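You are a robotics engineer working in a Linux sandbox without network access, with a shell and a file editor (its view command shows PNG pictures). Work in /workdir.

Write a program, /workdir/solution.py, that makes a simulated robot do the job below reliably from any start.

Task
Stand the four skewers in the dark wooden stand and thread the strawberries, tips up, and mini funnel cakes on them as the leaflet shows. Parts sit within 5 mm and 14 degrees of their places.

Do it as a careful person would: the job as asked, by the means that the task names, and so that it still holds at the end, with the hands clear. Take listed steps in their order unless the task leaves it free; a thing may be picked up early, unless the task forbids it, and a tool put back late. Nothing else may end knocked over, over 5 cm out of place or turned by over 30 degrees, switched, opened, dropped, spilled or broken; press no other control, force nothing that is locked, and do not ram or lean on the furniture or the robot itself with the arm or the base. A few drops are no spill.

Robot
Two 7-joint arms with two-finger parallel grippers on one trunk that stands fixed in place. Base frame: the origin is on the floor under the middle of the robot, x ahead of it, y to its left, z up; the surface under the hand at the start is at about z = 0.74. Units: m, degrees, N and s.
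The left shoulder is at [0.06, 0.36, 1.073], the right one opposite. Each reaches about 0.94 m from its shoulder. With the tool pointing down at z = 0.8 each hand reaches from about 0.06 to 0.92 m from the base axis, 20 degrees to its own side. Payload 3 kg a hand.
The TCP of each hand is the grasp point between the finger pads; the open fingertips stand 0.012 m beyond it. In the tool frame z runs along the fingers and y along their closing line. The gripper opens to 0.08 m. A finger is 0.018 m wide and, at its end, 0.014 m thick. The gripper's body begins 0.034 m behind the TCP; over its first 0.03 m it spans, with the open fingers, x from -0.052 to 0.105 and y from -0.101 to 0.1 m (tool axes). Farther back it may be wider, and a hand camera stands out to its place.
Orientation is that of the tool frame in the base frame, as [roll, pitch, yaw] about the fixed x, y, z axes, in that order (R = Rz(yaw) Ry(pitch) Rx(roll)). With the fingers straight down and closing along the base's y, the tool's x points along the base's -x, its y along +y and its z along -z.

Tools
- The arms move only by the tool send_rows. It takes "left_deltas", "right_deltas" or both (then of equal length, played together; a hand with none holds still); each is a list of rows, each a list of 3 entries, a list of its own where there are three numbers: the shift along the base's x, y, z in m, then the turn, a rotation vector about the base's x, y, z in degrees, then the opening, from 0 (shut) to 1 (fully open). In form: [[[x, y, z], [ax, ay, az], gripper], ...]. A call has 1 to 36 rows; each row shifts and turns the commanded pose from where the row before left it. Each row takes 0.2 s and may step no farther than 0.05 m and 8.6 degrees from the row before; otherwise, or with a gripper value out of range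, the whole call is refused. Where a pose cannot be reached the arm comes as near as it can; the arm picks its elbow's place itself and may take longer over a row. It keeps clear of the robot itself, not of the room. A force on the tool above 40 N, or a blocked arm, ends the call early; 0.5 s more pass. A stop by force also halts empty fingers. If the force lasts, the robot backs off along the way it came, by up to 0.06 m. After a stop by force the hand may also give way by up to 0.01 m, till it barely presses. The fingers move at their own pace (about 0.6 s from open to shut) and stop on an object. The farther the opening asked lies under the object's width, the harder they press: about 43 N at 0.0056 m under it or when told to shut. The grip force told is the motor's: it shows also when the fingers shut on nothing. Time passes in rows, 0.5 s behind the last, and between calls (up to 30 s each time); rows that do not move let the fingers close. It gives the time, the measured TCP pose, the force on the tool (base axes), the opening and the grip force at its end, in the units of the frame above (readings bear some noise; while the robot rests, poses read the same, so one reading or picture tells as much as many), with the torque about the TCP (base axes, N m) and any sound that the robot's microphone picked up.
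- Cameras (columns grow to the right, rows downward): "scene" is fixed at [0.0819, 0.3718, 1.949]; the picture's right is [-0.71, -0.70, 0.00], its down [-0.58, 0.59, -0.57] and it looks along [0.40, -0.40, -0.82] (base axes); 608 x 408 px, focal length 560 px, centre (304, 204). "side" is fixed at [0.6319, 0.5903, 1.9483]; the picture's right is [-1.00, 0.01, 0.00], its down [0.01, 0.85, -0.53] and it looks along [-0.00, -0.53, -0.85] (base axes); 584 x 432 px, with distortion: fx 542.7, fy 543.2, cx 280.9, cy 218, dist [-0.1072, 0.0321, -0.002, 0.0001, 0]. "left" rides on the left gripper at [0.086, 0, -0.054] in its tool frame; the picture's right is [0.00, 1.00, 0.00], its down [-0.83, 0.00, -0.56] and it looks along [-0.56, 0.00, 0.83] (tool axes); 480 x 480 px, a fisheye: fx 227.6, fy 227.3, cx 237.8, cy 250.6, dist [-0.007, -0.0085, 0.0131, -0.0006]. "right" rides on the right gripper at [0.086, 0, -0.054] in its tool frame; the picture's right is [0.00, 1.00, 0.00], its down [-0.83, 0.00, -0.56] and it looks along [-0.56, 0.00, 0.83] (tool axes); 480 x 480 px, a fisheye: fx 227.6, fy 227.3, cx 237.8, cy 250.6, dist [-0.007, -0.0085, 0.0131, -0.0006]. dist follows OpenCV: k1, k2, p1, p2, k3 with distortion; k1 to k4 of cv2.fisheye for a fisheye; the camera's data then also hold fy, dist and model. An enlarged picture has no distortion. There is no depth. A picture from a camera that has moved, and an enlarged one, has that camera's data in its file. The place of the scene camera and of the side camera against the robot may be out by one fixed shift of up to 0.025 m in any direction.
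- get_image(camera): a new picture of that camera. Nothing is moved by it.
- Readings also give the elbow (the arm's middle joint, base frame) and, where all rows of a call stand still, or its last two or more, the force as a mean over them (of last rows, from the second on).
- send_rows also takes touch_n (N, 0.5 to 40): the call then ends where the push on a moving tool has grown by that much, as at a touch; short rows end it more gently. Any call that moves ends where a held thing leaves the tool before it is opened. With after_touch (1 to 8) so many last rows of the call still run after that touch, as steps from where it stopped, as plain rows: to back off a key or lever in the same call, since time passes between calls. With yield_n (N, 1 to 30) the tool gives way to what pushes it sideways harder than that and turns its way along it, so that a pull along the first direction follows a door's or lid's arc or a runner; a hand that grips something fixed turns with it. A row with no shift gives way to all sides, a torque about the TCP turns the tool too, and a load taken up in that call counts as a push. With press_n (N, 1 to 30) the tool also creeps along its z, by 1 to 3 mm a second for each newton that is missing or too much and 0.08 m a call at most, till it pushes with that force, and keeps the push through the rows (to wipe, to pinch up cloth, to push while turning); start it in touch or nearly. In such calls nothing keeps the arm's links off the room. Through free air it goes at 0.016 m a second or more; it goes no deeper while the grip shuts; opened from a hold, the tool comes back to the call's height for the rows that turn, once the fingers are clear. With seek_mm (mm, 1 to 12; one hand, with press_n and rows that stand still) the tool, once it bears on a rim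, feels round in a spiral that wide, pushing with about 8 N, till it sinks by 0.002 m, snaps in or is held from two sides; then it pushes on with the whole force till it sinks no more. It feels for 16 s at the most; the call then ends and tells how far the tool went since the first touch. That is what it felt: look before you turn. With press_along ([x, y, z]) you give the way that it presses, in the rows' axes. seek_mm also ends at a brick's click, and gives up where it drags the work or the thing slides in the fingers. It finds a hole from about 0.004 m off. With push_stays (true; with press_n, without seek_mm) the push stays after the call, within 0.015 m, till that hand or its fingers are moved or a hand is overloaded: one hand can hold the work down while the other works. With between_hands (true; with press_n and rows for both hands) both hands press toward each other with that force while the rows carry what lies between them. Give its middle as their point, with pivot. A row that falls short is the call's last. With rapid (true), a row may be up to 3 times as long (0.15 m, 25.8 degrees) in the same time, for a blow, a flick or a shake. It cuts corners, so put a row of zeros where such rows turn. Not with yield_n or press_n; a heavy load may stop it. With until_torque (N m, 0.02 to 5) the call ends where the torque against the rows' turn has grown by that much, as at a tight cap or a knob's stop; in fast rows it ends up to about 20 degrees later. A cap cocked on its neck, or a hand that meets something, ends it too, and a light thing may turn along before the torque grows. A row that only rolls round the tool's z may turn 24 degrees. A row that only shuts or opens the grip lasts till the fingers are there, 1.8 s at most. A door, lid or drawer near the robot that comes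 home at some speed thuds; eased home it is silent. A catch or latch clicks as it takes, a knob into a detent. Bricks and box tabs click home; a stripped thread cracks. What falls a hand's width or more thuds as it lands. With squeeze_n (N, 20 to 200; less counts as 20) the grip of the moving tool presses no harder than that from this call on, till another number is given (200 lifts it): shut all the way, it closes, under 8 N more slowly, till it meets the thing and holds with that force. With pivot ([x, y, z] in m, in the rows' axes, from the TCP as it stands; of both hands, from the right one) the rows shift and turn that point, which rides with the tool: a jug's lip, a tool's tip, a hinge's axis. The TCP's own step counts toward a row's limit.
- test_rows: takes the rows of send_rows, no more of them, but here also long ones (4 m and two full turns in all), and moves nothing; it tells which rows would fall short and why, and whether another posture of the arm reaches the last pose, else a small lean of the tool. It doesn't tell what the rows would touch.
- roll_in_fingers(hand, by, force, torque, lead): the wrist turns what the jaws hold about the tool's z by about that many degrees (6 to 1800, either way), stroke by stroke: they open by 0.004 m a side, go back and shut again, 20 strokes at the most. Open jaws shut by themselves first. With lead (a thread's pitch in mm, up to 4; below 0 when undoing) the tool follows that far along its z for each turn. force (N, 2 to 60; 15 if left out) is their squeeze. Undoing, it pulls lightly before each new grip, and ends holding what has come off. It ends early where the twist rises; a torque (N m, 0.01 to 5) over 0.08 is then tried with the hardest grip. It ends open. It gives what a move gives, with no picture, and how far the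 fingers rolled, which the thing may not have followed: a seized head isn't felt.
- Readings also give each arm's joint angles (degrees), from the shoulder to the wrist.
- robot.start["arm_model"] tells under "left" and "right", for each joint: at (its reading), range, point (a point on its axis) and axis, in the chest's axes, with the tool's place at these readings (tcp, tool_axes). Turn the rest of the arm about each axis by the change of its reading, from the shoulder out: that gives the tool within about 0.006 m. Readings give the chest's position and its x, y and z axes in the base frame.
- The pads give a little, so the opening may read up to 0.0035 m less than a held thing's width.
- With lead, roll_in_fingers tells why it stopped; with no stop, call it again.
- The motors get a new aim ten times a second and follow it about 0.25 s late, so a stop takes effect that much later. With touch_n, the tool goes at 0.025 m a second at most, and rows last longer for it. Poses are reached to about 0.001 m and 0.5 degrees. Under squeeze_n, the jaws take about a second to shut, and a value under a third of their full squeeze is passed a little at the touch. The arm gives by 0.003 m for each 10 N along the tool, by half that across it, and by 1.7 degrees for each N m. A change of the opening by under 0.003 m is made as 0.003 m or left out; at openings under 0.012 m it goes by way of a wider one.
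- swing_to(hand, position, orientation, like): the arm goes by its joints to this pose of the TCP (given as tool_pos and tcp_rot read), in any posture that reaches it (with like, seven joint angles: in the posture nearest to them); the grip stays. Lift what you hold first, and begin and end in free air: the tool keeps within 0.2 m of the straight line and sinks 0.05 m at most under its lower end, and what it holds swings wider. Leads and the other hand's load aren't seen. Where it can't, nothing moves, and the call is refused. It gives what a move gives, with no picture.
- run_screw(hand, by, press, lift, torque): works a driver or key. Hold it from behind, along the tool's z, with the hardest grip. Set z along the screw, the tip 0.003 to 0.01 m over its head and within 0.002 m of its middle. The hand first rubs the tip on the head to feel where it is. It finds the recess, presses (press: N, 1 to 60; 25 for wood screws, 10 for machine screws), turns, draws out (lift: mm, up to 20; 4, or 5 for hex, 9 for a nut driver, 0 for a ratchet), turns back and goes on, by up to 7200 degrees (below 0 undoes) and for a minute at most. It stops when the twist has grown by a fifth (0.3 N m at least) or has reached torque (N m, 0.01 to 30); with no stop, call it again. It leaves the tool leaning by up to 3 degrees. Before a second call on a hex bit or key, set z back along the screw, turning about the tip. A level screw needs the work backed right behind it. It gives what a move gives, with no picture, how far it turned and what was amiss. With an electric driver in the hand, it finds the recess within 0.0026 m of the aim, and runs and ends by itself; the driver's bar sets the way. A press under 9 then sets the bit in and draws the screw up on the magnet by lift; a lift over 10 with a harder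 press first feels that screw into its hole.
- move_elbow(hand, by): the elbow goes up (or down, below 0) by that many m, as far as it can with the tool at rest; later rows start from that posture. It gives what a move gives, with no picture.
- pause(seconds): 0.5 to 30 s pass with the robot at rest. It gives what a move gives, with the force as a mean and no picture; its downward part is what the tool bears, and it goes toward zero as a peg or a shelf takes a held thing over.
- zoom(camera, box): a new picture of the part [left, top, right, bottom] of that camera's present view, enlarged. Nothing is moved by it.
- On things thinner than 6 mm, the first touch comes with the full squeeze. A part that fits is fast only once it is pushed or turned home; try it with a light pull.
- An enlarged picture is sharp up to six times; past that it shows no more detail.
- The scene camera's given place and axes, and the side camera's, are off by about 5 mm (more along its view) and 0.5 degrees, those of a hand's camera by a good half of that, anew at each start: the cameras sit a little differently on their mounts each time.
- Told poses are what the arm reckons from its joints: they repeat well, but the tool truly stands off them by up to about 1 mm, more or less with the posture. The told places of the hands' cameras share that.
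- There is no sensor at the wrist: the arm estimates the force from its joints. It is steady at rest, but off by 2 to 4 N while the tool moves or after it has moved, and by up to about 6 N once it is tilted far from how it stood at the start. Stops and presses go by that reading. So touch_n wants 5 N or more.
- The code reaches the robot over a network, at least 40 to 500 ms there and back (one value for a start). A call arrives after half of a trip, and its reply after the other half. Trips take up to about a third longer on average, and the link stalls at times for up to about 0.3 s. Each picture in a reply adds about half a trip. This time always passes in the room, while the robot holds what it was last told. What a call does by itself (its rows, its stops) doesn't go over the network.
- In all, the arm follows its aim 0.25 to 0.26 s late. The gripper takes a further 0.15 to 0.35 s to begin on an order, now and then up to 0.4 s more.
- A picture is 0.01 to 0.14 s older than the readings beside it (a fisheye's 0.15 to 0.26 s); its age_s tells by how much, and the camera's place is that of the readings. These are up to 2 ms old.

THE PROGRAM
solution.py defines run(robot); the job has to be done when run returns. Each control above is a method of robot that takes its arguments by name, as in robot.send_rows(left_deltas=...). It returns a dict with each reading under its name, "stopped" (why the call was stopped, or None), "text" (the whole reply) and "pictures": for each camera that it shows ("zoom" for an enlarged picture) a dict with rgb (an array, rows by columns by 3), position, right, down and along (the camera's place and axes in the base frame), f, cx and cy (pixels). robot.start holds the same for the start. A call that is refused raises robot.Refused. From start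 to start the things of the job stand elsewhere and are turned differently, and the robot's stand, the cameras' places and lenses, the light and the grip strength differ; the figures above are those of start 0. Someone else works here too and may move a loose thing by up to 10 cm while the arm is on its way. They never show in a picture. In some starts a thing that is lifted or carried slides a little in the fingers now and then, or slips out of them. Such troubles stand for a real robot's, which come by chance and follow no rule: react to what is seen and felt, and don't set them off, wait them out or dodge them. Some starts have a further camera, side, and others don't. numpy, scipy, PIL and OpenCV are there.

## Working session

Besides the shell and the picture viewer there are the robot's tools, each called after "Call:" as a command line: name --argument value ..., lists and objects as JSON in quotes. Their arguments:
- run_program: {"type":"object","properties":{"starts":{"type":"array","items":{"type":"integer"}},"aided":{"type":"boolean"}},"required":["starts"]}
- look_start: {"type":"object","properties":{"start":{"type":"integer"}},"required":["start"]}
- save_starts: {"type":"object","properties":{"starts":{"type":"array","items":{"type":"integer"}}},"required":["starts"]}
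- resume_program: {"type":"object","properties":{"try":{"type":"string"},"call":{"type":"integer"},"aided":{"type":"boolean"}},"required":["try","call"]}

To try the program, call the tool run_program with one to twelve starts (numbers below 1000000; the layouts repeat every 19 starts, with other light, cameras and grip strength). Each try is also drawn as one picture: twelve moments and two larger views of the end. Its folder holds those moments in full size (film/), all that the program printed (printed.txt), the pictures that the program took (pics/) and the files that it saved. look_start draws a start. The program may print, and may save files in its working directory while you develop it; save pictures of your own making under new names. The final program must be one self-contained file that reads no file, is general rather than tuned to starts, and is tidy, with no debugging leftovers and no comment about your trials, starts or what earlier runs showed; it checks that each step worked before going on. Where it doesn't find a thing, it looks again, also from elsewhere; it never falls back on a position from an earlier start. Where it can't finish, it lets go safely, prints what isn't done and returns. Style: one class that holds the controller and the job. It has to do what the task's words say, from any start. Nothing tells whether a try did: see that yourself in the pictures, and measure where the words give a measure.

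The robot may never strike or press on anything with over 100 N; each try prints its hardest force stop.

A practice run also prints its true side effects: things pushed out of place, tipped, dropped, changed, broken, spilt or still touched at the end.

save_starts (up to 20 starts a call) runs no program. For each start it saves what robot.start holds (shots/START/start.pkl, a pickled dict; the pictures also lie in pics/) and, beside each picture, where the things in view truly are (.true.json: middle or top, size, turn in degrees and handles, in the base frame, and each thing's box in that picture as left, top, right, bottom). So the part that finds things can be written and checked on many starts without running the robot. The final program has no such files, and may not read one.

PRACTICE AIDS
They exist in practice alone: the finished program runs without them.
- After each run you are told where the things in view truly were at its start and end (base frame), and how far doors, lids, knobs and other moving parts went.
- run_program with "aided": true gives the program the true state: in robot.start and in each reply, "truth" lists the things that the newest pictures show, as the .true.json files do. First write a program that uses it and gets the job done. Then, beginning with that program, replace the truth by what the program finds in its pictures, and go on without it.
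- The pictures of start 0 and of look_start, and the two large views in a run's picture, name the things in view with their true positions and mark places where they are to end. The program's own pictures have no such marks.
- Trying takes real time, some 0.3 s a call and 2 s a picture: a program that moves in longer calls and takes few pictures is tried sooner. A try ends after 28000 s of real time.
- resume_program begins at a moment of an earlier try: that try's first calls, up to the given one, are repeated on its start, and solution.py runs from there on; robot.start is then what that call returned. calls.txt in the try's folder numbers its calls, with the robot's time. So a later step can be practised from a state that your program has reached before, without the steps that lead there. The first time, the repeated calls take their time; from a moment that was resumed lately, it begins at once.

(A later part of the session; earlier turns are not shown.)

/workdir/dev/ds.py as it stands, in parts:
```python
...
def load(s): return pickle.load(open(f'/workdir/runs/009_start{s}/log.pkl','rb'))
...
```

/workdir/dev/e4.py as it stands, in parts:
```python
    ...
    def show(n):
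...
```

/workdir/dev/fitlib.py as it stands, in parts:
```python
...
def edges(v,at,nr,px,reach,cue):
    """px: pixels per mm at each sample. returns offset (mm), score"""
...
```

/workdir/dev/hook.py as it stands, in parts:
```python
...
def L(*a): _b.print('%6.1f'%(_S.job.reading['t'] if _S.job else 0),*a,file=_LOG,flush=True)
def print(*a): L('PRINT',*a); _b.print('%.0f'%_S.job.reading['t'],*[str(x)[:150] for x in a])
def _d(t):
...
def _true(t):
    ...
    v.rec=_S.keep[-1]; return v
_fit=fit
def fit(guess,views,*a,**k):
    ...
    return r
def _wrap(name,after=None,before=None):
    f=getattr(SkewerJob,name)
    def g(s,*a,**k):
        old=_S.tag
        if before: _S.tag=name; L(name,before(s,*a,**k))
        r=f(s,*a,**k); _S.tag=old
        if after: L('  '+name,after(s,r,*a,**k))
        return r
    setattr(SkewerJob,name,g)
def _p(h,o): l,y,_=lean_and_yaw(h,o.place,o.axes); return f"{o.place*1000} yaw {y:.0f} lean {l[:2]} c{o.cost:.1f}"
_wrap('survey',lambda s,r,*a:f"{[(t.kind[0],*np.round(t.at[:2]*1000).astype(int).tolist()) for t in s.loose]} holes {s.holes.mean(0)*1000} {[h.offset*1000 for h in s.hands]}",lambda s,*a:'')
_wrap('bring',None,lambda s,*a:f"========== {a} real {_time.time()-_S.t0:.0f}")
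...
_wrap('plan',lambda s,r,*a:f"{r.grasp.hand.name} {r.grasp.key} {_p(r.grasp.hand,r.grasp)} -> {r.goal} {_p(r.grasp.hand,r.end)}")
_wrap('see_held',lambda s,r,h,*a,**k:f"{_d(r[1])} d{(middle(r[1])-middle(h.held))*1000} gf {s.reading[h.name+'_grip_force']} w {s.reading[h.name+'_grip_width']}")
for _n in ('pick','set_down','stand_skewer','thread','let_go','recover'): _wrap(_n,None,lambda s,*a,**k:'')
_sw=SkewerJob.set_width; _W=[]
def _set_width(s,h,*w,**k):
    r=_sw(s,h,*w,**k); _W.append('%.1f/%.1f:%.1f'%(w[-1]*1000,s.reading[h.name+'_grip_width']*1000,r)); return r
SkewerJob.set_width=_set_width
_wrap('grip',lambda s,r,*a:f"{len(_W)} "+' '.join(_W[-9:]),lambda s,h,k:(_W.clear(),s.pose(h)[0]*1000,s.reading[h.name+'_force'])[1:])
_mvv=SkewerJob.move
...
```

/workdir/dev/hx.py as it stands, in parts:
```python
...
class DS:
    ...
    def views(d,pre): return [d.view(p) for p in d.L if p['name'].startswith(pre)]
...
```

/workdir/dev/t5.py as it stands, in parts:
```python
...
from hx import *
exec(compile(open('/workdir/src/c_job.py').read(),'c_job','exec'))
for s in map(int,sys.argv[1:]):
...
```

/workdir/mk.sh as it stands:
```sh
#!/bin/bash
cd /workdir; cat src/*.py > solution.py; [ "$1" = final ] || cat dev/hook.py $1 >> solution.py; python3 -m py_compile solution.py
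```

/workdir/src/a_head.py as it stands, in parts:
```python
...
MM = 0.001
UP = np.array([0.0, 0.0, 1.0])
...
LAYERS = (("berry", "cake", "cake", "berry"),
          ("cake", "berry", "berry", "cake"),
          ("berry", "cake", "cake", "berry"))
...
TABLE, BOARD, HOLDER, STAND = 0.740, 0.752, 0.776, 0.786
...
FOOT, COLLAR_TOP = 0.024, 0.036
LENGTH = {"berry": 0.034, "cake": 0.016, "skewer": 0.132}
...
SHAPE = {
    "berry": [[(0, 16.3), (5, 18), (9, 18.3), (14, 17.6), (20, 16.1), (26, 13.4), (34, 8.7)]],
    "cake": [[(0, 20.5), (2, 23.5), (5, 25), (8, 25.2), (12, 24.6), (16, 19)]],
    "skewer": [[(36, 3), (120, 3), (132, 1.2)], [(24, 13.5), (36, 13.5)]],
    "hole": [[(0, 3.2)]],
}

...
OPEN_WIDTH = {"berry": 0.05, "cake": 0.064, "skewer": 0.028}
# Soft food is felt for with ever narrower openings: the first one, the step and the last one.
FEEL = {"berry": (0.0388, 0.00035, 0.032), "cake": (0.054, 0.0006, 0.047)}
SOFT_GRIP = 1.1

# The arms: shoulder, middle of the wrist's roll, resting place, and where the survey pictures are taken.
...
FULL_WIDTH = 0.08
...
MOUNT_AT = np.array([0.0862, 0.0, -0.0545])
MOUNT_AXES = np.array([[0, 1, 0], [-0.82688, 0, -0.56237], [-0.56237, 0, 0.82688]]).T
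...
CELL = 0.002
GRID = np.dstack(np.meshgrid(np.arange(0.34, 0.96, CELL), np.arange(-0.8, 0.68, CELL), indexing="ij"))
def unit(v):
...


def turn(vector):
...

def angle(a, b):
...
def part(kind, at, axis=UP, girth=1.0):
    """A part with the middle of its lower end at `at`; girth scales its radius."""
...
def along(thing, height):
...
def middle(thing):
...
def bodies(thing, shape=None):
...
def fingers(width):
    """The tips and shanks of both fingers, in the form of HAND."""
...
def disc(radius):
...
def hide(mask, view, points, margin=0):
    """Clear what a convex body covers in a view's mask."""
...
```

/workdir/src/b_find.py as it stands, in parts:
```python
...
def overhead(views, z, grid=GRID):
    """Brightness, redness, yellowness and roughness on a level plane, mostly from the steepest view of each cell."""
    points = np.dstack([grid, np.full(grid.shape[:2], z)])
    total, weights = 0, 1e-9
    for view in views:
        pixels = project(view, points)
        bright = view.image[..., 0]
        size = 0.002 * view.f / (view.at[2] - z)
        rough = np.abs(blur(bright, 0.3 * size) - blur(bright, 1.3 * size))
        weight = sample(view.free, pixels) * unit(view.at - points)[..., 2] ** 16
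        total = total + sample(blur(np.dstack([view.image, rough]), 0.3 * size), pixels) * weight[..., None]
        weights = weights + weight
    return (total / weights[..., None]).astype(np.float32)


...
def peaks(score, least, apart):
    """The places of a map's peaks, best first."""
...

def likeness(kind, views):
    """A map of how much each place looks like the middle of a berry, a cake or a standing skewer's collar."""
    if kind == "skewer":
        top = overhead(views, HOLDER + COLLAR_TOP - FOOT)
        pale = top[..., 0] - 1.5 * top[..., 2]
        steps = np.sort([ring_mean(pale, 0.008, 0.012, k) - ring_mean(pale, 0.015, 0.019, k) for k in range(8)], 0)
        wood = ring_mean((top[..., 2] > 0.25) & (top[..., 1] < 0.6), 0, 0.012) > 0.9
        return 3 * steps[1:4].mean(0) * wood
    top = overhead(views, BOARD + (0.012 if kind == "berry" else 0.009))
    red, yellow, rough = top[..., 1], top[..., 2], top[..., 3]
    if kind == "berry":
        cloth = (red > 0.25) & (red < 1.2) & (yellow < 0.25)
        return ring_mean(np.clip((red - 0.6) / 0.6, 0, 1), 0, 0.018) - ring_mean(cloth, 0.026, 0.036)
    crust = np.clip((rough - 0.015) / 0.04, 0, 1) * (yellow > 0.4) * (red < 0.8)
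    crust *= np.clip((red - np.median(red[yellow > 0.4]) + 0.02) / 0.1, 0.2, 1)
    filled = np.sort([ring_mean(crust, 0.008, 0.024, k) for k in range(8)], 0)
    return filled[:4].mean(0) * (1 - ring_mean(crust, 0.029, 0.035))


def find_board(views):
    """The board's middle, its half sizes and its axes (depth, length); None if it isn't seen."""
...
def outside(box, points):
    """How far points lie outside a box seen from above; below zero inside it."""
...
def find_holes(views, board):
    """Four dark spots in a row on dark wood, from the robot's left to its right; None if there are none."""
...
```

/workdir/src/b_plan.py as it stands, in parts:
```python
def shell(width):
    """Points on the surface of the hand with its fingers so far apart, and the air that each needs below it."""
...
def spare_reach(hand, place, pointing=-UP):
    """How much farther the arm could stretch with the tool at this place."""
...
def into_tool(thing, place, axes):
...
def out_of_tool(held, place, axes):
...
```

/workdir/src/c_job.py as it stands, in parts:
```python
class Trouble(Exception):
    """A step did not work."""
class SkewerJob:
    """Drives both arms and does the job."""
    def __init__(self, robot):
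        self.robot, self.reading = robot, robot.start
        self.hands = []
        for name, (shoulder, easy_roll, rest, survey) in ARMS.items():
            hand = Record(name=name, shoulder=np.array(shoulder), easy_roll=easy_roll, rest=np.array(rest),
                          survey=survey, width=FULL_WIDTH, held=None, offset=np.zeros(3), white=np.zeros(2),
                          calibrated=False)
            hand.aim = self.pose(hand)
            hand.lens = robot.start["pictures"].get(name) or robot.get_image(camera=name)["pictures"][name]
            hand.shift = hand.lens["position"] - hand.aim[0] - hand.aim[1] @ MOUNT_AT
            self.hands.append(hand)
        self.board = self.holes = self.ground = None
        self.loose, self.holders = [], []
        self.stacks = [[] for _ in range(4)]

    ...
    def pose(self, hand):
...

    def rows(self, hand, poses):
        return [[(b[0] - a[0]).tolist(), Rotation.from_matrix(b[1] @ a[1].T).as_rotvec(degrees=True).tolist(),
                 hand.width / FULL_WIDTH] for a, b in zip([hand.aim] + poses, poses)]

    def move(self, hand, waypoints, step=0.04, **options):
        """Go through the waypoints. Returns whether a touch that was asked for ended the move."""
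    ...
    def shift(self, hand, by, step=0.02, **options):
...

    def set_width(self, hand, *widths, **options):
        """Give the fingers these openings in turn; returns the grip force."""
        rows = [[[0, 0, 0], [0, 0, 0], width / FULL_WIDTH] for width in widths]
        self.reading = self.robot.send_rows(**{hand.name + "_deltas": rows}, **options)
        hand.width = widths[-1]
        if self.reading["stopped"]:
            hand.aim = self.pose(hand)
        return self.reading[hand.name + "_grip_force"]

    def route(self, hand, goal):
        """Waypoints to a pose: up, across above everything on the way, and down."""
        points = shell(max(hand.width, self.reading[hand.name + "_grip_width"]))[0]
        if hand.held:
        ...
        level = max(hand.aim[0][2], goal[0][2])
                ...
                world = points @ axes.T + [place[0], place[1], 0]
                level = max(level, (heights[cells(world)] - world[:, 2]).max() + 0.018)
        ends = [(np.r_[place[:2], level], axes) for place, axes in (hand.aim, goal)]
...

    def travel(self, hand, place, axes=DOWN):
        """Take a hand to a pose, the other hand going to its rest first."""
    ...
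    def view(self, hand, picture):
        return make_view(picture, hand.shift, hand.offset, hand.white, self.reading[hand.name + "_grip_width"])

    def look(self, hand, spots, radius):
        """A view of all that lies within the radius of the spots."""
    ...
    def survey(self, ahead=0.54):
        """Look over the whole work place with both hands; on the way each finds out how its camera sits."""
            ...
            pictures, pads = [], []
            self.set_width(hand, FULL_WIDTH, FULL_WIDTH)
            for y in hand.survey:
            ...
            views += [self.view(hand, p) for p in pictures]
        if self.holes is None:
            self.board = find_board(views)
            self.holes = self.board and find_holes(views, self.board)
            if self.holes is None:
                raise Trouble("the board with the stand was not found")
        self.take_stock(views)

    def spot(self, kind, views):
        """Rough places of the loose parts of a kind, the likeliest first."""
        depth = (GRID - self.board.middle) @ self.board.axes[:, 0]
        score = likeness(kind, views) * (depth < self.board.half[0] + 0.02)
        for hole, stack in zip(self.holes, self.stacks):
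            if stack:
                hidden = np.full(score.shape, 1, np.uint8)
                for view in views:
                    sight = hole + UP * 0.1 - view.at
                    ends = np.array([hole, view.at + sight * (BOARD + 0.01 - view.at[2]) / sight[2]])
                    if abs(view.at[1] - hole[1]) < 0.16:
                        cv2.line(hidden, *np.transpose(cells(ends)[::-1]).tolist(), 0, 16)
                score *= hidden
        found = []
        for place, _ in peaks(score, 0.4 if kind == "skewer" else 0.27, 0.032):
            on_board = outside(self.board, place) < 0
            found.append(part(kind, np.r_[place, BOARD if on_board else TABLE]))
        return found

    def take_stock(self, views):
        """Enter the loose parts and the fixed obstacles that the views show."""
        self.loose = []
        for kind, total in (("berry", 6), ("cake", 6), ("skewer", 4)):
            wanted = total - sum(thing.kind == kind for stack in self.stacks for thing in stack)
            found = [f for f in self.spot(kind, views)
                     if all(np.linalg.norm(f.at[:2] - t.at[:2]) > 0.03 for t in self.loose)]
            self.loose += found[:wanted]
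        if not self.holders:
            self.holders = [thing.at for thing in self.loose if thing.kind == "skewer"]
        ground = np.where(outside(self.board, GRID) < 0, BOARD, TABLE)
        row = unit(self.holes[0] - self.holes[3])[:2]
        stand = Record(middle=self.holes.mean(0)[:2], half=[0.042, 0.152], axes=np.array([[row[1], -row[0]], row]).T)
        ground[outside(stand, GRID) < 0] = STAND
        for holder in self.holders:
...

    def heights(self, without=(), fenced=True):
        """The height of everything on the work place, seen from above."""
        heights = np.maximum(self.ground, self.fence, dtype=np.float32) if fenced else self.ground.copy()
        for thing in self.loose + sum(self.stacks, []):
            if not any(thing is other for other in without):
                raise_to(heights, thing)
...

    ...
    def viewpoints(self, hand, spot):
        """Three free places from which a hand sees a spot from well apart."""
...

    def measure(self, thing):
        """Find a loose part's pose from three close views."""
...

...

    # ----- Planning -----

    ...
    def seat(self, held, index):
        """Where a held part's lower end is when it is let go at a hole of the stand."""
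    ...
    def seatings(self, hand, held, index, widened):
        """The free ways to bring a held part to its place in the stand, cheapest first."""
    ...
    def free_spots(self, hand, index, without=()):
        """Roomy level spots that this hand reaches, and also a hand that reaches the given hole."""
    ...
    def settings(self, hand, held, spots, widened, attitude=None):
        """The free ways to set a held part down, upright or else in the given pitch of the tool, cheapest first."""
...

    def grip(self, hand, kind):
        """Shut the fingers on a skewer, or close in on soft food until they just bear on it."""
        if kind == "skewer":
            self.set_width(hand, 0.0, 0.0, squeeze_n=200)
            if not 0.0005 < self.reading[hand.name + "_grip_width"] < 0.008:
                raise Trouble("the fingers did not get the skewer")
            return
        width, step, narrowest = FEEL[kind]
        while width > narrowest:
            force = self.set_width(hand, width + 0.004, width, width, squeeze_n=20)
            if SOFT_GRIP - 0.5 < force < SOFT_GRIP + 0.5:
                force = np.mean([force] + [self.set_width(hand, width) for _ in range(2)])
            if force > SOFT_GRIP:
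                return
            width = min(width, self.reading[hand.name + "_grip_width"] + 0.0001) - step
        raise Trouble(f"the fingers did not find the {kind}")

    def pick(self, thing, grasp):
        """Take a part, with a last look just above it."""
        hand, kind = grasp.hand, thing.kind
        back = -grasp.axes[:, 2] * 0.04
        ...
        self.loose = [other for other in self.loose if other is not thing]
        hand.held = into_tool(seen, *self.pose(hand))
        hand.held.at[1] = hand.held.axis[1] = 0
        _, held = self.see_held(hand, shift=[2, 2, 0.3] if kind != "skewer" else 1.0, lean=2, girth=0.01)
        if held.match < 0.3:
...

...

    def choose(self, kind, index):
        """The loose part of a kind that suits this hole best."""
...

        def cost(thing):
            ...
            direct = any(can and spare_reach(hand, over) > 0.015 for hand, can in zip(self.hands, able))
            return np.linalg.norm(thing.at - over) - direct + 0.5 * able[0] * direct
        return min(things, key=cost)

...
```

```bash
cd /workdir && grep -n -A12 Traceback runs/014_start0/log.txt | tail -n 5 | cut -c1-200; grep -n 'fit\|measure' runs/014_start0/log.txt | tail -n 3 | cut -c1-200; grep -B3 -A3 'Traceback' runs/010_start2/log.txt | head -n 12 | cut -c1-200; grep PRINT runs/010_start2/log.txt; python3 -c "
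import pickle
K=pickle.load(open('runs/014_start0/views.pkl','rb'))
for t in K[8]['truth'][:20]: print({k:v for k,v in t.items() if k in('name','centre','tilt','turn')})
print(K[8]['truth'][0])"
```

```text
118-    s.measure(t); w=s.widened([t]); g=min((g for h in s.hands for g in s.grasps(h,t,w)[:1]),key=lambda g:g.cost)
119-                                      ~~~^^^^^^^^^^^^^^^^^^^^^^^^^^^^^^^^^^^^^^^^^^^^^^^^^^^^^^^^^^^^^^^^^^^^^^^
120-ValueError: min() iterable argument is empty
121-
122- 886.8 end real 1432.6343162059784
111: 886.8     fit [135, 136, 137] cake[ 842.3 -494.4  752.6] ax[ 3.7 -2.2 57.1] g1.003 m0.77 moved [ 0.  -0.  -0.1]  err[-0.2  1.3  0.6] tilt 0
112: 886.8     fit [135, 136, 137] cake[ 843.1 -494.6  752. ] ax[ 0.  -0.  57.3] g1.000 m0.73 moved [0.3 0.  0. ]  err[0.1 1.4 0. ] tilt 0
118:    s.measure(t); w=s.widened([t]); g=min((g for h in s.hands for g in s.grasps(h,t,w)[:1]),key=lambda g:g.cost)
 265.2 PRINT berry for skewer 4: the right arm stopped: it fell short
 321.7 PRINT berry for skewer 4: the berry is not seen between the fingers
{'name': 'bamboo skewer', 'centre': [0.6, -0.075, 0.818], 'tilt': 0}
{'name': 'cored strawberry', 'centre': [0.533, 0.02, 0.763], 'tilt': 25}
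{'name': 'mini funnel cake', 'centre': [0.516, -0.332, 0.748], 'tilt': 0}
{'name': 'cored strawberry', 'centre': [0.621, 0.041, 0.769], 'tilt': 0}
{'name': 'bamboo skewer', 'centre': [0.6, -0.145, 0.818], 'tilt': 0}
{'name': 'mini funnel cake', 'centre': [0.588, -0.445, 0.76], 'tilt': 0}
{'name': 'cored strawberry', 'centre': [0.64, 0.246, 0.769], 'tilt': 0}
{'name': 'mini funnel cake', 'centre': [0.652, -0.533, 0.76], 'tilt': 0}
{'name': 'bamboo skewer', 'centre': [0.6, -0.215, 0.818], 'tilt': 0}
{'name': 'mini funnel cake', 'centre': [0.666, -0.423, 0.76], 'tilt': 0}
{'name': 'cored strawberry', 'centre': [0.842, 0.081, 0.769], 'tilt': 0}
{'name': 'mini funnel cake', 'centre': [0.843, -0.496, 0.76], 'tilt': 0}
{'name': 'bamboo skewer', 'centre': [0.6, -0.285, 0.818], 'tilt': 0}
{'name': 'cored strawberry', 'centre': [0.683, 0.046, 0.769], 'tilt': 0}
{'name': 'mini funnel cake', 'centre': [0.737, -0.597, 0.76], 'tilt': 0}
{'name': 'cored strawberry', 'centre': [0.767, 0.141, 0.769], 'tilt': 0}
{'name': 'bamboo skewer', 'centre': [0.6, -0.075, 0.818], 'size': [0.027, 0.027, 0.132], 'yaw': -90.0, 'tilt': 0, 'foot_top_z': [0.752, 0.884]}
```

```bash
cd /workdir && python3 - <<'EOF'
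s=open('src/a_head.py').read()
s=s.replace('''# Soft food is felt for with ever narrower openings: the first one, the step and the last one.
FEEL = {"berry": (0.0388, 0.00035, 0.032), "cake": (0.054, 0.0006, 0.047)}
SOFT_GRIP = 1.1
''','''# Soft food is felt for with ever narrower openings: the first one, the last one, and the force (N) that holds it.
FEEL = {"berry": (0.0385, 0.031, 0.45), "cake": (0.0535, 0.047, 0.9)}
FIRST_TOUCH = 0.22
# The share of a held part's outline that has to lie on edges.
HELD_MATCH = {"berry": 0.55, "cake": 0.35, "skewer": 0.4}
''')
open('src/a_head.py','w').write(s)

s=open('src/b_find.py').read()
s=s.replace('''    """Brightness, redness, yellowness and roughness on a level plane, mostly from the steepest view of each cell."""''','''    """Brightness, redness, yellowness and roughness at height z, mostly from the steepest view of each cell."""''')
s=s.replace("size = 0.002 * view.f / (view.at[2] - z)","size = 0.002 * view.f / (view.at[2] - np.mean(z))")
s=s.replace('def likeness(kind, views):','def likeness(kind, views, level):')
s=s.replace('top = overhead(views, BOARD + (0.012 if kind == "berry" else 0.009))','top = overhead(views, level + (0.012 if kind == "berry" else 0.009))')
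open('src/b_find.py','w').write(s)

s=open('src/c_job.py').read()
def sub(a,b,new):
    global s
    i=s.index(a); j=s.index(b,i) if b else len(s); s=s[:i]+new+s[j:]
s=s.replace('''        self.board = self.holes = self.ground = None
        self.loose, self.holders = [], []
''','''        self.board = self.stand = self.holes = self.ground = self.fence = None
        self.loose, self.holders, self.setbacks = [], [], []
''')
s=s.replace('''    def rows(self, hand, poses):''','''    def opening(self, hand):
        return self.reading[hand.name + "_grip_width"]

    def rows(self, hand, poses):''')
s=s.replace('shell(max(hand.width, self.reading[hand.name + "_grip_width"]))','shell(max(hand.width, self.opening(hand)))')
s=s.replace('hand.white, self.reading[hand.name + "_grip_width"])','hand.white, self.opening(hand))')
s=s.replace("- world[:, 2]).max() + 0.018)","- world[:, 2]).max() + (0.03 if hand.held else 0.018))")
sub('    def set_width','    def route','''    def set_width(self, hand, width, **options):
        """Give the fingers an opening; returns the grip force."""
        rows = [[[0, 0, 0], [0, 0, 0], width / FULL_WIDTH]] * 2
        self.reading = self.robot.send_rows(**{hand.name + "_deltas": rows}, **options)
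        hand.width = width
        if self.reading["stopped"]:
            hand.aim = self.pose(hand)
        return self.reading[hand.name + "_grip_force"]

    def grip_force(self, hand):
        return np.mean([self.set_width(hand, hand.width) for _ in range(3)])

''')
s=s.replace("self.set_width(hand, FULL_WIDTH, FULL_WIDTH)","self.set_width(hand, FULL_WIDTH)")
sub('''        if self.holes is None:
            self.board = find_board''','    def heights','''        if self.holes is None:
            self.board = find_board(views)
            self.holes = self.board and find_holes(views, self.board)
            if self.holes is None:
                raise Trouble("the board with the stand was not found")
            row = unit(self.holes[0] - self.holes[3])[:2]
            self.stand = Record(middle=self.holes.mean(0)[:2], half=[0.042, 0.152],
                                axes=np.array([[row[1], -row[0]], row]).T)
        self.take_stock(self.without_stacks(views))

    def level(self, places):
        """The height of what a loose part at these places rests on."""
        return np.select([outside(self.stand, places) < 0, outside(self.board, places) < 0.002], [STAND, BOARD], TABLE)

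    def without_stacks(self, views):
        for view in views:
            for thing in sum(self.stacks, []):
                for solid in bodies(thing):
                    hide(view.free, view, solid, 2 + int(view.f / 80))
        return views

    def spot(self, kind, views):
        """Rough places of the loose parts of a kind, each with its likeness as its match."""
        depth = (GRID - self.board.middle) @ self.board.axes[:, 0]
        score = likeness(kind, views, np.maximum(self.level(GRID), BOARD)) * (depth < self.board.half[0] + 0.02)
        found = []
        for place, value in peaks(score, 0.35 if kind == "skewer" else 0.27, 0.032):
            thing = part(kind, np.r_[place, self.level(place)])
            if kind == "skewer":
                value = self.best_fit(thing, sorted(views, key=lambda v: abs(v.at[1] - place[1]))[:2]).match
            thing.match = value
            found.append(thing)
        return found

    def doubt(self, thing):
        """How often a step has failed with a part at this place."""
        return sum(np.linalg.norm(place - middle(thing)[:2]) < 0.02 for place in self.setbacks)

    def take_stock(self, views):
        """Enter the loose parts and the fixed obstacles that the views show."""
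        self.loose = []
        for kind, total in (("berry", 6), ("cake", 6), ("skewer", 4)):
            wanted = total - sum(thing.kind == kind for stack in self.stacks for thing in stack)
            found = [f for f in self.spot(kind, views)
                     if all(np.linalg.norm(f.at[:2] - t.at[:2]) > 0.03 for t in self.loose)]
            self.loose += sorted(found, key=lambda f: -f.match * 0.7 ** self.doubt(f))[:wanted]
        if not self.holders:
            self.holders = [thing.at for thing in self.loose if thing.kind == "skewer"]
        ground = self.level(GRID)
        for holder in self.holders:
            ground[np.linalg.norm(GRID - holder[:2], axis=2) < 0.013] = HOLDER
        top = overhead(views, BOARD)
        cloth = (top[..., 1] > 0.25) & (top[..., 2] < 0.3) & (outside(self.board, GRID) > 0.02)
        depth, aside = np.moveaxis((GRID - self.board.middle) @ self.board.axes, 2, 0)
        behind = depth - self.board.half[0]
        for thing in self.loose:
            cloth &= np.linalg.norm(GRID - thing.at[:2], axis=2) > 0.027
        cloth = cv2.morphologyEx(np.uint8(cloth & (behind < 0)), cv2.MORPH_OPEN, disc(1))
        inside = cv2.distanceTransform(cv2.morphologyEx(cloth, cv2.MORPH_CLOSE, disc(8)), cv2.DIST_L2, 3) * CELL
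        ground = np.where(inside > 0, TABLE + np.minimum(0.015 + 1.2 * inside, 0.06), ground)
        leaflet = (behind > 0.005) & (np.abs((GRID - self.stand.middle) @ self.stand.axes[:, 1]) < 0.21)
        self.fence = np.where(leaflet, TABLE + 0.02 + 4 * behind, 0) + 2.0 * (
            (behind > 0.1) | (np.abs(aside) > self.board.half[1] + 0.22))
        self.ground = ground.astype(np.float32)

''')
sub('    def measure','    # ----- Planning','''    def inspect(self, thing, wide=False):
        """Three close views of a part, and if asked for a wider one with each."""
        centre = middle(thing)
        hand = max(self.hands, key=lambda h: min(spare_reach(h, np.r_[centre[:2], 0.93]), 0.04)
                   + 0.001 * (h.name == "right") + 0.002 * (np.linalg.norm(h.aim[0] - h.rest) > 0.01))
        views, wider = [], []
        hand.width = FULL_WIDTH
        for place in self.viewpoints(hand, centre):
            self.travel(hand, place)
            views.append(self.look(hand, [thing.at, along(thing, LENGTH[thing.kind])], 0.04))
            if wide:
                wider.append(self.look(hand, [centre], 0.13))
        return views, wider

    def measure(self, thing):
        """Find a loose part's pose, and enter any food that has come to lie near it."""
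        views, wider = map(self.without_stacks, self.inspect(thing, wide=True))
        centre = middle(thing)[:2]
        near = [f for f in self.spot(thing.kind, views) if np.linalg.norm(f.at[:2] - centre) < 0.025]
        if not near:
            raise Trouble(f"the {thing.kind} is not where it was seen")
        found = self.best_fit(near[0], views)
        if found.match < 0.4:
            raise Trouble(f"the {thing.kind}'s outline is not clear")
        vars(thing).update(vars(found))
        for other in self.spot("berry", wider) + self.spot("cake", wider):
            if other.match > 0.5 and np.linalg.norm(other.at[:2] - centre) < 0.1 and all(
                    np.linalg.norm(other.at[:2] - middle(t)[:2]) > 0.03 for t in self.loose):
                self.loose.append(other)

    def best_fit(self, rough, views):
        """Fit a part to the views whichever way it leans; one that sits flat is set exactly upright."""
        kind, half = rough.kind, LENGTH[rough.kind] / 2
        if kind == "skewer":
            return fit(rough, views, (3, 2, 1.5, 1), shift=[3, 3, 1], lean=0.5, girth=0.001, pivot=FOOT)
        axes = [UP, -UP] + [turn([0, 0, heading]) @ turn([0, tilt, 0]) @ UP for heading in range(0, 360, 45)
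                            for tilt in ((30, 105) if kind == "berry" else (20, 55))]
        centre = np.r_[rough.at[:2], (max(BOARD, rough.at[2]) + rough.at[2]) / 2 + half]
        found = max((fit(part(kind, centre - half * a, a), views, (7, 5, 3, 2)) for a in axes
                     if kind == "berry" or a[2] > 0), key=lambda f: f.match)
        found = fit(found, views, (2, 1.5, 1.5))
        centre = middle(found)
        level = self.level(centre)
        if angle(found.axis, UP) < 11 and abs(centre[2] - half - level) < 0.0025:
            flat = part(kind, np.r_[centre[:2], level], UP, found.girth)
            return fit(flat, views, (2, 1.5), shift=[5, 5, 0.02], lean=0.02)
        return found

    def see_held(self, hand, also=(), resting=False):
        """Find the held part between the fingers. Returns the view, and how far the part has moved and turned."""
        held, kind = hand.held, hand.held.kind
        thing = out_of_tool(held, *self.pose(hand))
        low, high = along(thing, FOOT * (kind == "skewer")), along(thing, LENGTH[kind])
        view = self.look(hand, [low, low - 0.02 * UP, high, *also], 0.018 if kind == "skewer" else 0.032)
        close = Record(**{**vars(view), "at": MOUNT_AT + hand.offset, "axes": MOUNT_AXES, "close": True})
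        pivot = -held.at @ held.axis

        def attempt(slide, tilt):
            axis = turn([0, tilt, 0]) @ held.axis
            guess = part(kind, along(held, pivot) - axis * pivot - slide * UP @ view.tool, axis, held.girth)
            found = fit(guess, [close], (4, 3, 2, 1.5, 1), shift=[2, 0.4, 0.3 if resting else 1.5], lean=[1, 2.5],
                        girth=0.01 if resting else 0.001, pivot=pivot)
            return found.match - 0.06 * bool(slide or tilt), found

        tries = [attempt(0, 0)]
        if not resting:
            slides, tilts = (range(0, 25, 4), (-5, 0, 5)) if kind == "skewer" else (range(-4, 13, 4), (-20, 0, 20))
            tries += [attempt(slide * MM, tilt) for slide in slides for tilt in tilts]
        found = max(tries, key=lambda t: t[0])[1]
        if found.match < HELD_MATCH[kind]:
            raise Trouble(f"the {kind} is not seen between the fingers")
        hand.held = found
        return view, view.tool @ (middle(found) - middle(held)), angle(found.axis, held.axis)

    def next_on(self, kind, index):
        """The next part at a hole of the stand, as it sits when it is home."""
        if kind == "skewer":
            return part(kind, self.holes[index] - FOOT * UP)
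        below = self.stacks[index][-1]
        return part(kind, along(below, COLLAR_TOP if below.kind == "skewer" else LENGTH[below.kind]))

    def confirm(self, kind, index):
        """Look whether the next part at a hole of the stand is home, and enter it if it is."""
        home = self.next_on(kind, index)
        self.stacks[index].append(home)
        views, _ = self.inspect(home)
        found = fit(home, views, (4, 3, 2, 1.5), shift=2, lean=3, girth=0.001 if kind == "skewer" else 0.02)
        if found.match < 0.35 or np.linalg.norm(middle(found) - middle(home)) > 0.005:
            self.stacks[index].pop()
            return False
        return True

''')
sub('    def grip(self','    def pick','''    def grip(self, hand, kind):
        """Shut the fingers on a skewer, or close in on soft food a millimetre at a time until they just bear on it."""
        if kind == "skewer":
            self.set_width(hand, 0.0, squeeze_n=200)
            if not 0.003 < self.opening(hand) < 0.008:
                raise Trouble("the fingers did not get the skewer")
            return
        widest, narrowest, enough = FEEL[kind]
        self.set_width(hand, widest + 0.004, squeeze_n=20)
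        touched = False
        while self.opening(hand) > narrowest + 0.004:
            self.set_width(hand, self.opening(hand) - 0.004)
            force = self.grip_force(hand)
            if force > enough or touched and force > FIRST_TOUCH:
                return
            touched = force > FIRST_TOUCH
            self.set_width(hand, self.opening(hand) + 0.003)
        raise Trouble(f"the fingers did not find the {kind}")

''')
sub('''        _, held = self.see_held(hand, shift=[2, 2, 0.3]''','    def choose','''        self.see_held(hand, resting=True)
        self.shift(hand, UP * (0.05 if kind == "skewer" else 0.03), 0.01)
        self.check_hold(hand)

    def check_hold(self, hand, also=()):
        """A view of the held part, and whether it sits as before. Food that has slid far has to be taken anew."""
        view, moved, turned = self.see_held(hand, also)
        if hand.held.kind != "skewer" and (np.linalg.norm(moved) > 0.004 or turned > 7):
            raise Trouble(f"the {hand.held.kind} has slid in the fingers")
        return view, np.linalg.norm(moved) < 0.004 and turned < 2

    def let_go(self, hand, slanted=False):
        """Open the fingers and draw the hand away."""
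        self.set_width(hand, OPEN_WIDTH[hand.held.kind] if hand.held else max(hand.width, self.opening(hand) + 0.008))
        self.set_width(hand, min(hand.width, FULL_WIDTH))
        hand.held = None
        self.shift(hand, -0.03 * hand.aim[1][:, 2] * slanted + UP * (0.02 if slanted else 0.05))

    def set_down(self, hand, end):
        """Put the held part on a free spot; returns it as it should lie there."""
        self.travel(hand, end.place + 0.03 * UP, end.axes)
        self.shift(hand, hand.aim[0] - self.pose(hand)[0] - 0.03 * UP, 0.004, touch_n=6)
        thing = out_of_tool(hand.held, *self.pose(hand))
        self.loose.append(thing)
        self.let_go(hand, slanted=True)
        return thing

    def hover(self, hand, index, target, gap):
        """Hold the part upright, a gap above a target at the stand. Returns a view of both, and the pose to end in."""
        widened = self.widened(self.stacks[index])
        for _ in range(3):
            ends = self.seatings(hand, hand.held, index, widened)
            if not ends:
                raise Trouble(f"there is no free way to bring the {hand.held.kind} to the stand")
            end = ends[0]
            self.travel(hand, end.place + UP * (target[2] + gap - self.seat(hand.held, index)[2]), end.axes)
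            view, steady = self.check_hold(hand, [target])
            if steady:
                return view, end
        raise Trouble(f"the {hand.held.kind} doesn't keep still in the fingers")

    def stand_skewer(self, hand, index):
        """Put the held skewer's foot into a hole of the stand."""
        view, _ = self.hover(hand, index, self.holes[index], 0.03)
        hole = fit(part("hole", self.holes[index]), [view], (5, 3, 2, 1, 1), shift=[5, 5, 0.02], lean=0.02, girth=0.1)
        if hole.match < 0.3:
            raise Trouble("the hole is not seen clearly")
        above = hand.aim[0] + hole.at + 0.004 * UP - out_of_tool(hand.held, view.tcp, view.tool).at
        for miss in np.array([(0, 0), (1, 0), (-1, 0), (0, 1), (0, -1), (1, 1), (-1, -1), (1, -1), (-1, 1)]) * 0.0017:
            self.move(hand, [(above + np.r_[miss, 0], hand.aim[1])], 0.004, touch_n=8)
            start = self.pose(hand)[0][2]
            self.shift(hand, -UP * (FOOT + 0.007), 0.003, touch_n=6)
            if start - self.pose(hand)[0][2] > FOOT - 0.002:
                break
            self.shift(hand, UP * (above[2] - hand.aim[0][2]), 0.01)
        else:
            raise Trouble("the skewer did not go into its hole")
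        self.holes[index] = hole.at + np.r_[miss, 0]
        self.let_go(hand)

    def thread(self, hand, index):
        """Lower the held food over a skewer's tip and let it slide home."""
        skewer, kind = self.stacks[index][0], hand.held.kind
        tip = along(skewer, LENGTH["skewer"])
        view, end = self.hover(hand, index, tip, 0.042)
        piece = out_of_tool(hand.held, view.tcp, view.tool)
        hide(view.free, view, bodies(piece)[0], 6)
        seen = fit(skewer, [view], (4, 3, 2, 1, 1), shift=[2, 2, 0.1], lean=0.05, girth=0.001,
                   shape=[[(100, 3)] + SHAPE["skewer"][0][1:]])
        if seen.match > 0.3:
            tip = along(seen, LENGTH["skewer"])
        self.shift(hand, tip + 0.008 * UP - along(piece, 0.004), 0.01)
        touched = self.shift(hand, -0.013 * UP, 0.003, touch_n=6)
        _, moved, turned = self.see_held(hand)
        if touched or moved[2] > 0.004 or turned > 8:
            raise Trouble(f"the {kind} did not go over the tip")
        self.shift(hand, UP * (end.place[2] - self.pose(hand)[0][2]), 0.003, touch_n=6)
        self.let_go(hand)

''')
sub('''            return np.linalg.norm(thing.at - over)''',None,'''            return np.linalg.norm(thing.at - over) - direct + 0.5 * able[0] * direct + 2 * self.doubt(thing)
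        return min(things, key=cost)

    def bring(self, kind, index):
        """Get a part of this kind to a hole of the stand, by way of free spots where one grasp won't do."""
        thing = self.choose(kind, index)
        for _ in range(5):
            self.setbacks.append(middle(thing)[:2])
            self.measure(thing)
            plan = self.plan(thing, index)
            hand = plan.grasp.hand
            self.pick(thing, plan.grasp)
            self.setbacks.pop()
            if plan.goal == "stand":
                return (self.stand_skewer if kind == "skewer" else self.thread)(hand, index)
            thing = self.set_down(hand, plan.end)
        raise Trouble(f"the {kind} could not be made ready")

    def empty(self, hand, index):
        """Put down what a hand still holds, and bring the hand up clear."""
        held = hand.held
        if held and (self.opening(hand) > 0.0015 if held.kind == "skewer" else self.still_holds(hand)):
            spots, widened = self.free_spots(hand, index), self.widened()
            if held.kind == "skewer":
                ends = self.settings(hand, held, spots, widened, 45)
            else:
                ends = self.settings(hand, held, spots, widened) or self.settings(hand, held, spots, widened, 0)
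            if ends:
                self.set_down(hand, ends[0])
                return
            self.shift(hand, UP * (TABLE - hand.aim[0][2]), 0.004, touch_n=6)
        if held or hand.aim[0][2] < 0.92:
            self.let_go(hand, slanted=hand.aim[0][2] < 0.83)

    def still_holds(self, hand):
        try:
            self.see_held(hand)
            return True
        except Trouble:
            return self.grip_force(hand) > FIRST_TOUCH

    def place(self, kind, index):
        """Do one step of the leaflet, again and again with a new look round, until it is seen to be done."""
        for _ in range(6):
            try:
                self.bring(kind, index)
            except Trouble as trouble:
                print(f"{kind} for place {index + 1}: {trouble}")
                for hand in self.hands:
                    self.empty(hand, index)
            if self.confirm(kind, index):
                return
            self.survey()
        raise Trouble(f"the {kind} did not get to place {index + 1}")

    def run(self):
        self.survey()
        for kinds in (("skewer",) * 4,) + LAYERS:
            for index, kind in enumerate(kinds):
                self.place(kind, index)
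        for hand in self.hands:
            self.travel(hand, hand.rest)


def run(robot):
    SkewerJob(robot).run()
''')
s=s.replace('''        self.set_width(hand, OPEN_WIDTH[hand.held.kind] if hand.held else max(hand.width, self.opening(hand) + 0.008))
        self.set_width(hand, min(hand.width, FULL_WIDTH))
''','''        width = OPEN_WIDTH[hand.held.kind] if hand.held else min(self.opening(hand) + 0.01, FULL_WIDTH)
        for _ in range(2):
            self.set_width(hand, width)
''')
open('src/c_job.py','w').write(s)

s=open('dev/hook.py').read()
i=s.index('_fit=fit'); j=s.index('def _wrap')
s=s[:i]+'''_fit=fit; _Q=[0]
def fit(guess,views,*a,**k):
    r=_fit(guess,views,*a,**k)
    if not views: return r
    if views[0].close: _S.hf.append((r,views[0]))
    elif not (a and a[0][0]==7) and not _Q[0]:
        for v in views: v.rec['fits'].append((dict(vars(guess)),dict(vars(r)),a,k,[w.id for w in views]))
        L('    fit',[v.id for v in views],_d(r),'moved',(middle(r)-middle(guess))*1000,_true(r))
    return r
_sp=SkewerJob.spot
def _spot(s,*a):
    _Q[0]=1; r=_sp(s,*a); _Q[0]=0; return r
SkewerJob.spot=_spot
_sh=SkewerJob.see_held
def _see(s,h,*a,**k):
    old=h.held; _S.hf=[]
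    try: return _sh(s,h,*a,**k)
    finally:
        v=_S.hf[0][1]; r=h.held if h.held is not old else max((x[0] for x in _S.hf),key=lambda x:x.match)
        G,W=out_of_tool(old,v.tcp,v.tool),out_of_tool(r,v.tcp,v.tool); W.match=r.match
        v.rec['fits'].append((dict(vars(G)),dict(vars(W)),(),dict(pivot=0),[v.id]))
        L('  held',v.id,_d(r),'first %.2f'%_S.hf[0][0].match,'d',(middle(r)-middle(old))*1000,'gf',s.reading[h.name+'_grip_force'],'w',s.opening(h),_true(W))
SkewerJob.see_held=_see
'''+s[j:]
i=s.index("_wrap('see_held'"); j=s.index("_sw=")
s=s[:i]+'''_wrap('confirm',lambda s,r,*a:r,lambda s,*a:'')
for _n in ('pick','set_down','stand_skewer','thread','let_go','empty'): _wrap(_n,None,lambda s,*a,**k:'')
'''+s[j:]
s=s.replace("""_W.append('%.1f/%.1f:%.1f'%(w[-1]*1000,s.reading[h.name+'_grip_width']*1000,r)); return r""","""_W.append('%.1f/%.1f:%.1f'%(w[-1]*1000,s.opening(h)*1000,r) if w[-1]!=old else '%.1f'%r); return r""").replace("    r=_sw(s,h,*w,**k);","    old=h.width; r=_sw(s,h,*w,**k);")
s=s.replace("' '.join(_W[-9:])","' '.join(_W[-14:])")
s=s.replace("[(t.kind[0],*np.round(t.at[:2]*1000).astype(int).tolist()) for t in s.loose]","' '.join('%s%.0f,%.0f:%.2f'%(t.kind[0],*t.at[:2]*1000,t.match) for t in s.loose)")
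s=s.replace("""f"{' '.join('%s%.0f,%.0f:%.2f'%(t.kind[0],*t.at[:2]*1000,t.match) for t in s.loose)} holes""","""' '.join('%s%.0f,%.0f:%.2f'%(t.kind[0],*t.at[:2]*1000,t.match) for t in s.loose)+f" holes""")
open('dev/hook.py','w').write(s)
EOF
./mk.sh && cat > dev/t8.py <<'EOF'
from rv import *
exec(compile(open('/workdir/src/c_job.py').read(),'c_job','exec'))
st=pickle.load(open('/workdir/shots/0/start.pkl','rb'))
def job(V):
    j=SkewerJob(Record(start=st)); j.board=find_board(V); j.holes=find_holes(V,j.board)
    row=unit(j.holes[0]-j.holes[3])[:2]; j.stand=Record(middle=j.holes.mean(0)[:2],half=[0.042,0.152],axes=np.array([[row[1],-row[0]],row]).T)
    return j
if __name__=='__main__':
  for s in STARTS[:5]:
    d=DS(s); V=d.views('sur_'); j=job(V); t0=time.time(); j.take_stock(V)
    print(s,'%.1fs'%(time.time()-t0),' '.join('%s%.2f/%.0f'%(t.kind[0],t.match,1000*min(np.linalg.norm(t.at[:2]-x['centre'][:2]) for x in d.T if t.kind in x['name'])) for t in j.loose))
EOF
python3 dev/t8.py
```

```text
19 1.2s b0.90/3 b0.88/3 b0.82/2 b0.82/3 b0.80/4 b0.72/5 c0.70/2 c0.66/1 c0.66/3 c0.63/2 c0.61/2 c0.50/5 s0.52/2 s0.49/2 s0.45/1 s0.44/2
21 1.1s b0.90/2 b0.87/1 b0.81/1 b0.74/2 b0.70/5 b0.51/3 c0.74/1 c0.73/4 c0.61/3 c0.59/4 c0.59/4 c0.57/2 s0.49/1 s0.47/1 s0.37/1 s0.30/2
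22 1.1s b0.90/0 b0.86/0 b0.85/1 b0.84/1 b0.71/0 b0.62/2 c0.71/2 c0.68/2 c0.65/5 c0.63/5 c0.55/4 c0.52/4 s0.58/2 s0.35/2 s0.25/2 s0.24/2
26 1.2s b0.91/1 b0.88/1 b0.79/1 b0.74/0 b0.65/3 b0.46/2 c0.67/0 c0.65/2 c0.58/2 c0.54/2 c0.52/5 c0.50/2 s0.57/2 s0.54/2 s0.44/2 s0.26/4
27 1.2s b0.94/1 b0.89/2 b0.89/2 b0.81/1 b0.76/2 b0.45/1 c0.61/1 c0.60/3 c0.56/3 c0.52/6 c0.50/6 c0.46/5 s0.51/2 s0.43/2 s0.41/4 s0.40/2
```

```bash
cd /workdir && python3 - <<'EOF'
s=open('src/a_head.py').read()
s=s.replace('''    "hole": [[(0, 3.2)]],
''','''    "holder": [[(0, 13), (24, 13)]],
    "hole": [[(0, 3.2)]],
''')
open('src/a_head.py','w').write(s)
s=open('src/c_job.py').read()
s=s.replace('''                value = self.best_fit(thing''','''                value *= 2 * self.best_fit(thing''')
s=s.replace('''            self.loose += sorted(found, key=lambda f: -f.match * 0.7 ** self.doubt(f))[:wanted]
        if not self.holders:
            self.holders = [thing.at for thing in self.loose if thing.kind == "skewer"]
        ground = self.level(GRID)
        for holder in self.holders:
            ground[np.linalg.norm(GRID - holder[:2], axis=2) < 0.013] = HOLDER
''','''            spare = int(kind == "skewer" and wanted > 0)
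            self.loose += sorted(found, key=lambda f: -f.match * 0.7 ** self.doubt(f))[:wanted + spare]
        ground = self.level(GRID)
''')
s=s.replace("for thing in self.loose + sum(self.stacks, []):\n            if not any","for thing in self.loose + self.holders + sum(self.stacks, []):\n            if not any")
s=s.replace('''        hand.held = into_tool(seen, *self.pose(hand))
''','''        if kind == "skewer" and seen.axis[2] > 0.9:
            self.holders.append(part("holder", seen.at))
        hand.held = into_tool(seen, *self.pose(hand))
''')
s=s.replace("+ 2 * self.doubt(thing)","+ 2 * self.doubt(thing) + 3 * (thing.match < 0.25)")
s=s.replace('''        self.survey()
        for kinds in (("skewer",) * 4,) + LAYERS:
''','''        for kinds in (("skewer",) * 4,) + LAYERS:
            self.survey()
''')
open('src/c_job.py','w').write(s)
EOF
./mk.sh; python3 dev/t8.py | cut -c110-
```

```text
/2 s0.67/2 s0.67/1 s0.65/2 s0.24/295
/1 s0.91/1 s0.73/1 s0.51/2 s0.14/311
/2 s0.67/2 s0.55/2 s0.37/2 s0.18/298
/2 s0.88/2 s0.58/2 s0.34/4
/2 s0.84/2 s0.76/4 s0.62/2 s0.06/278
```

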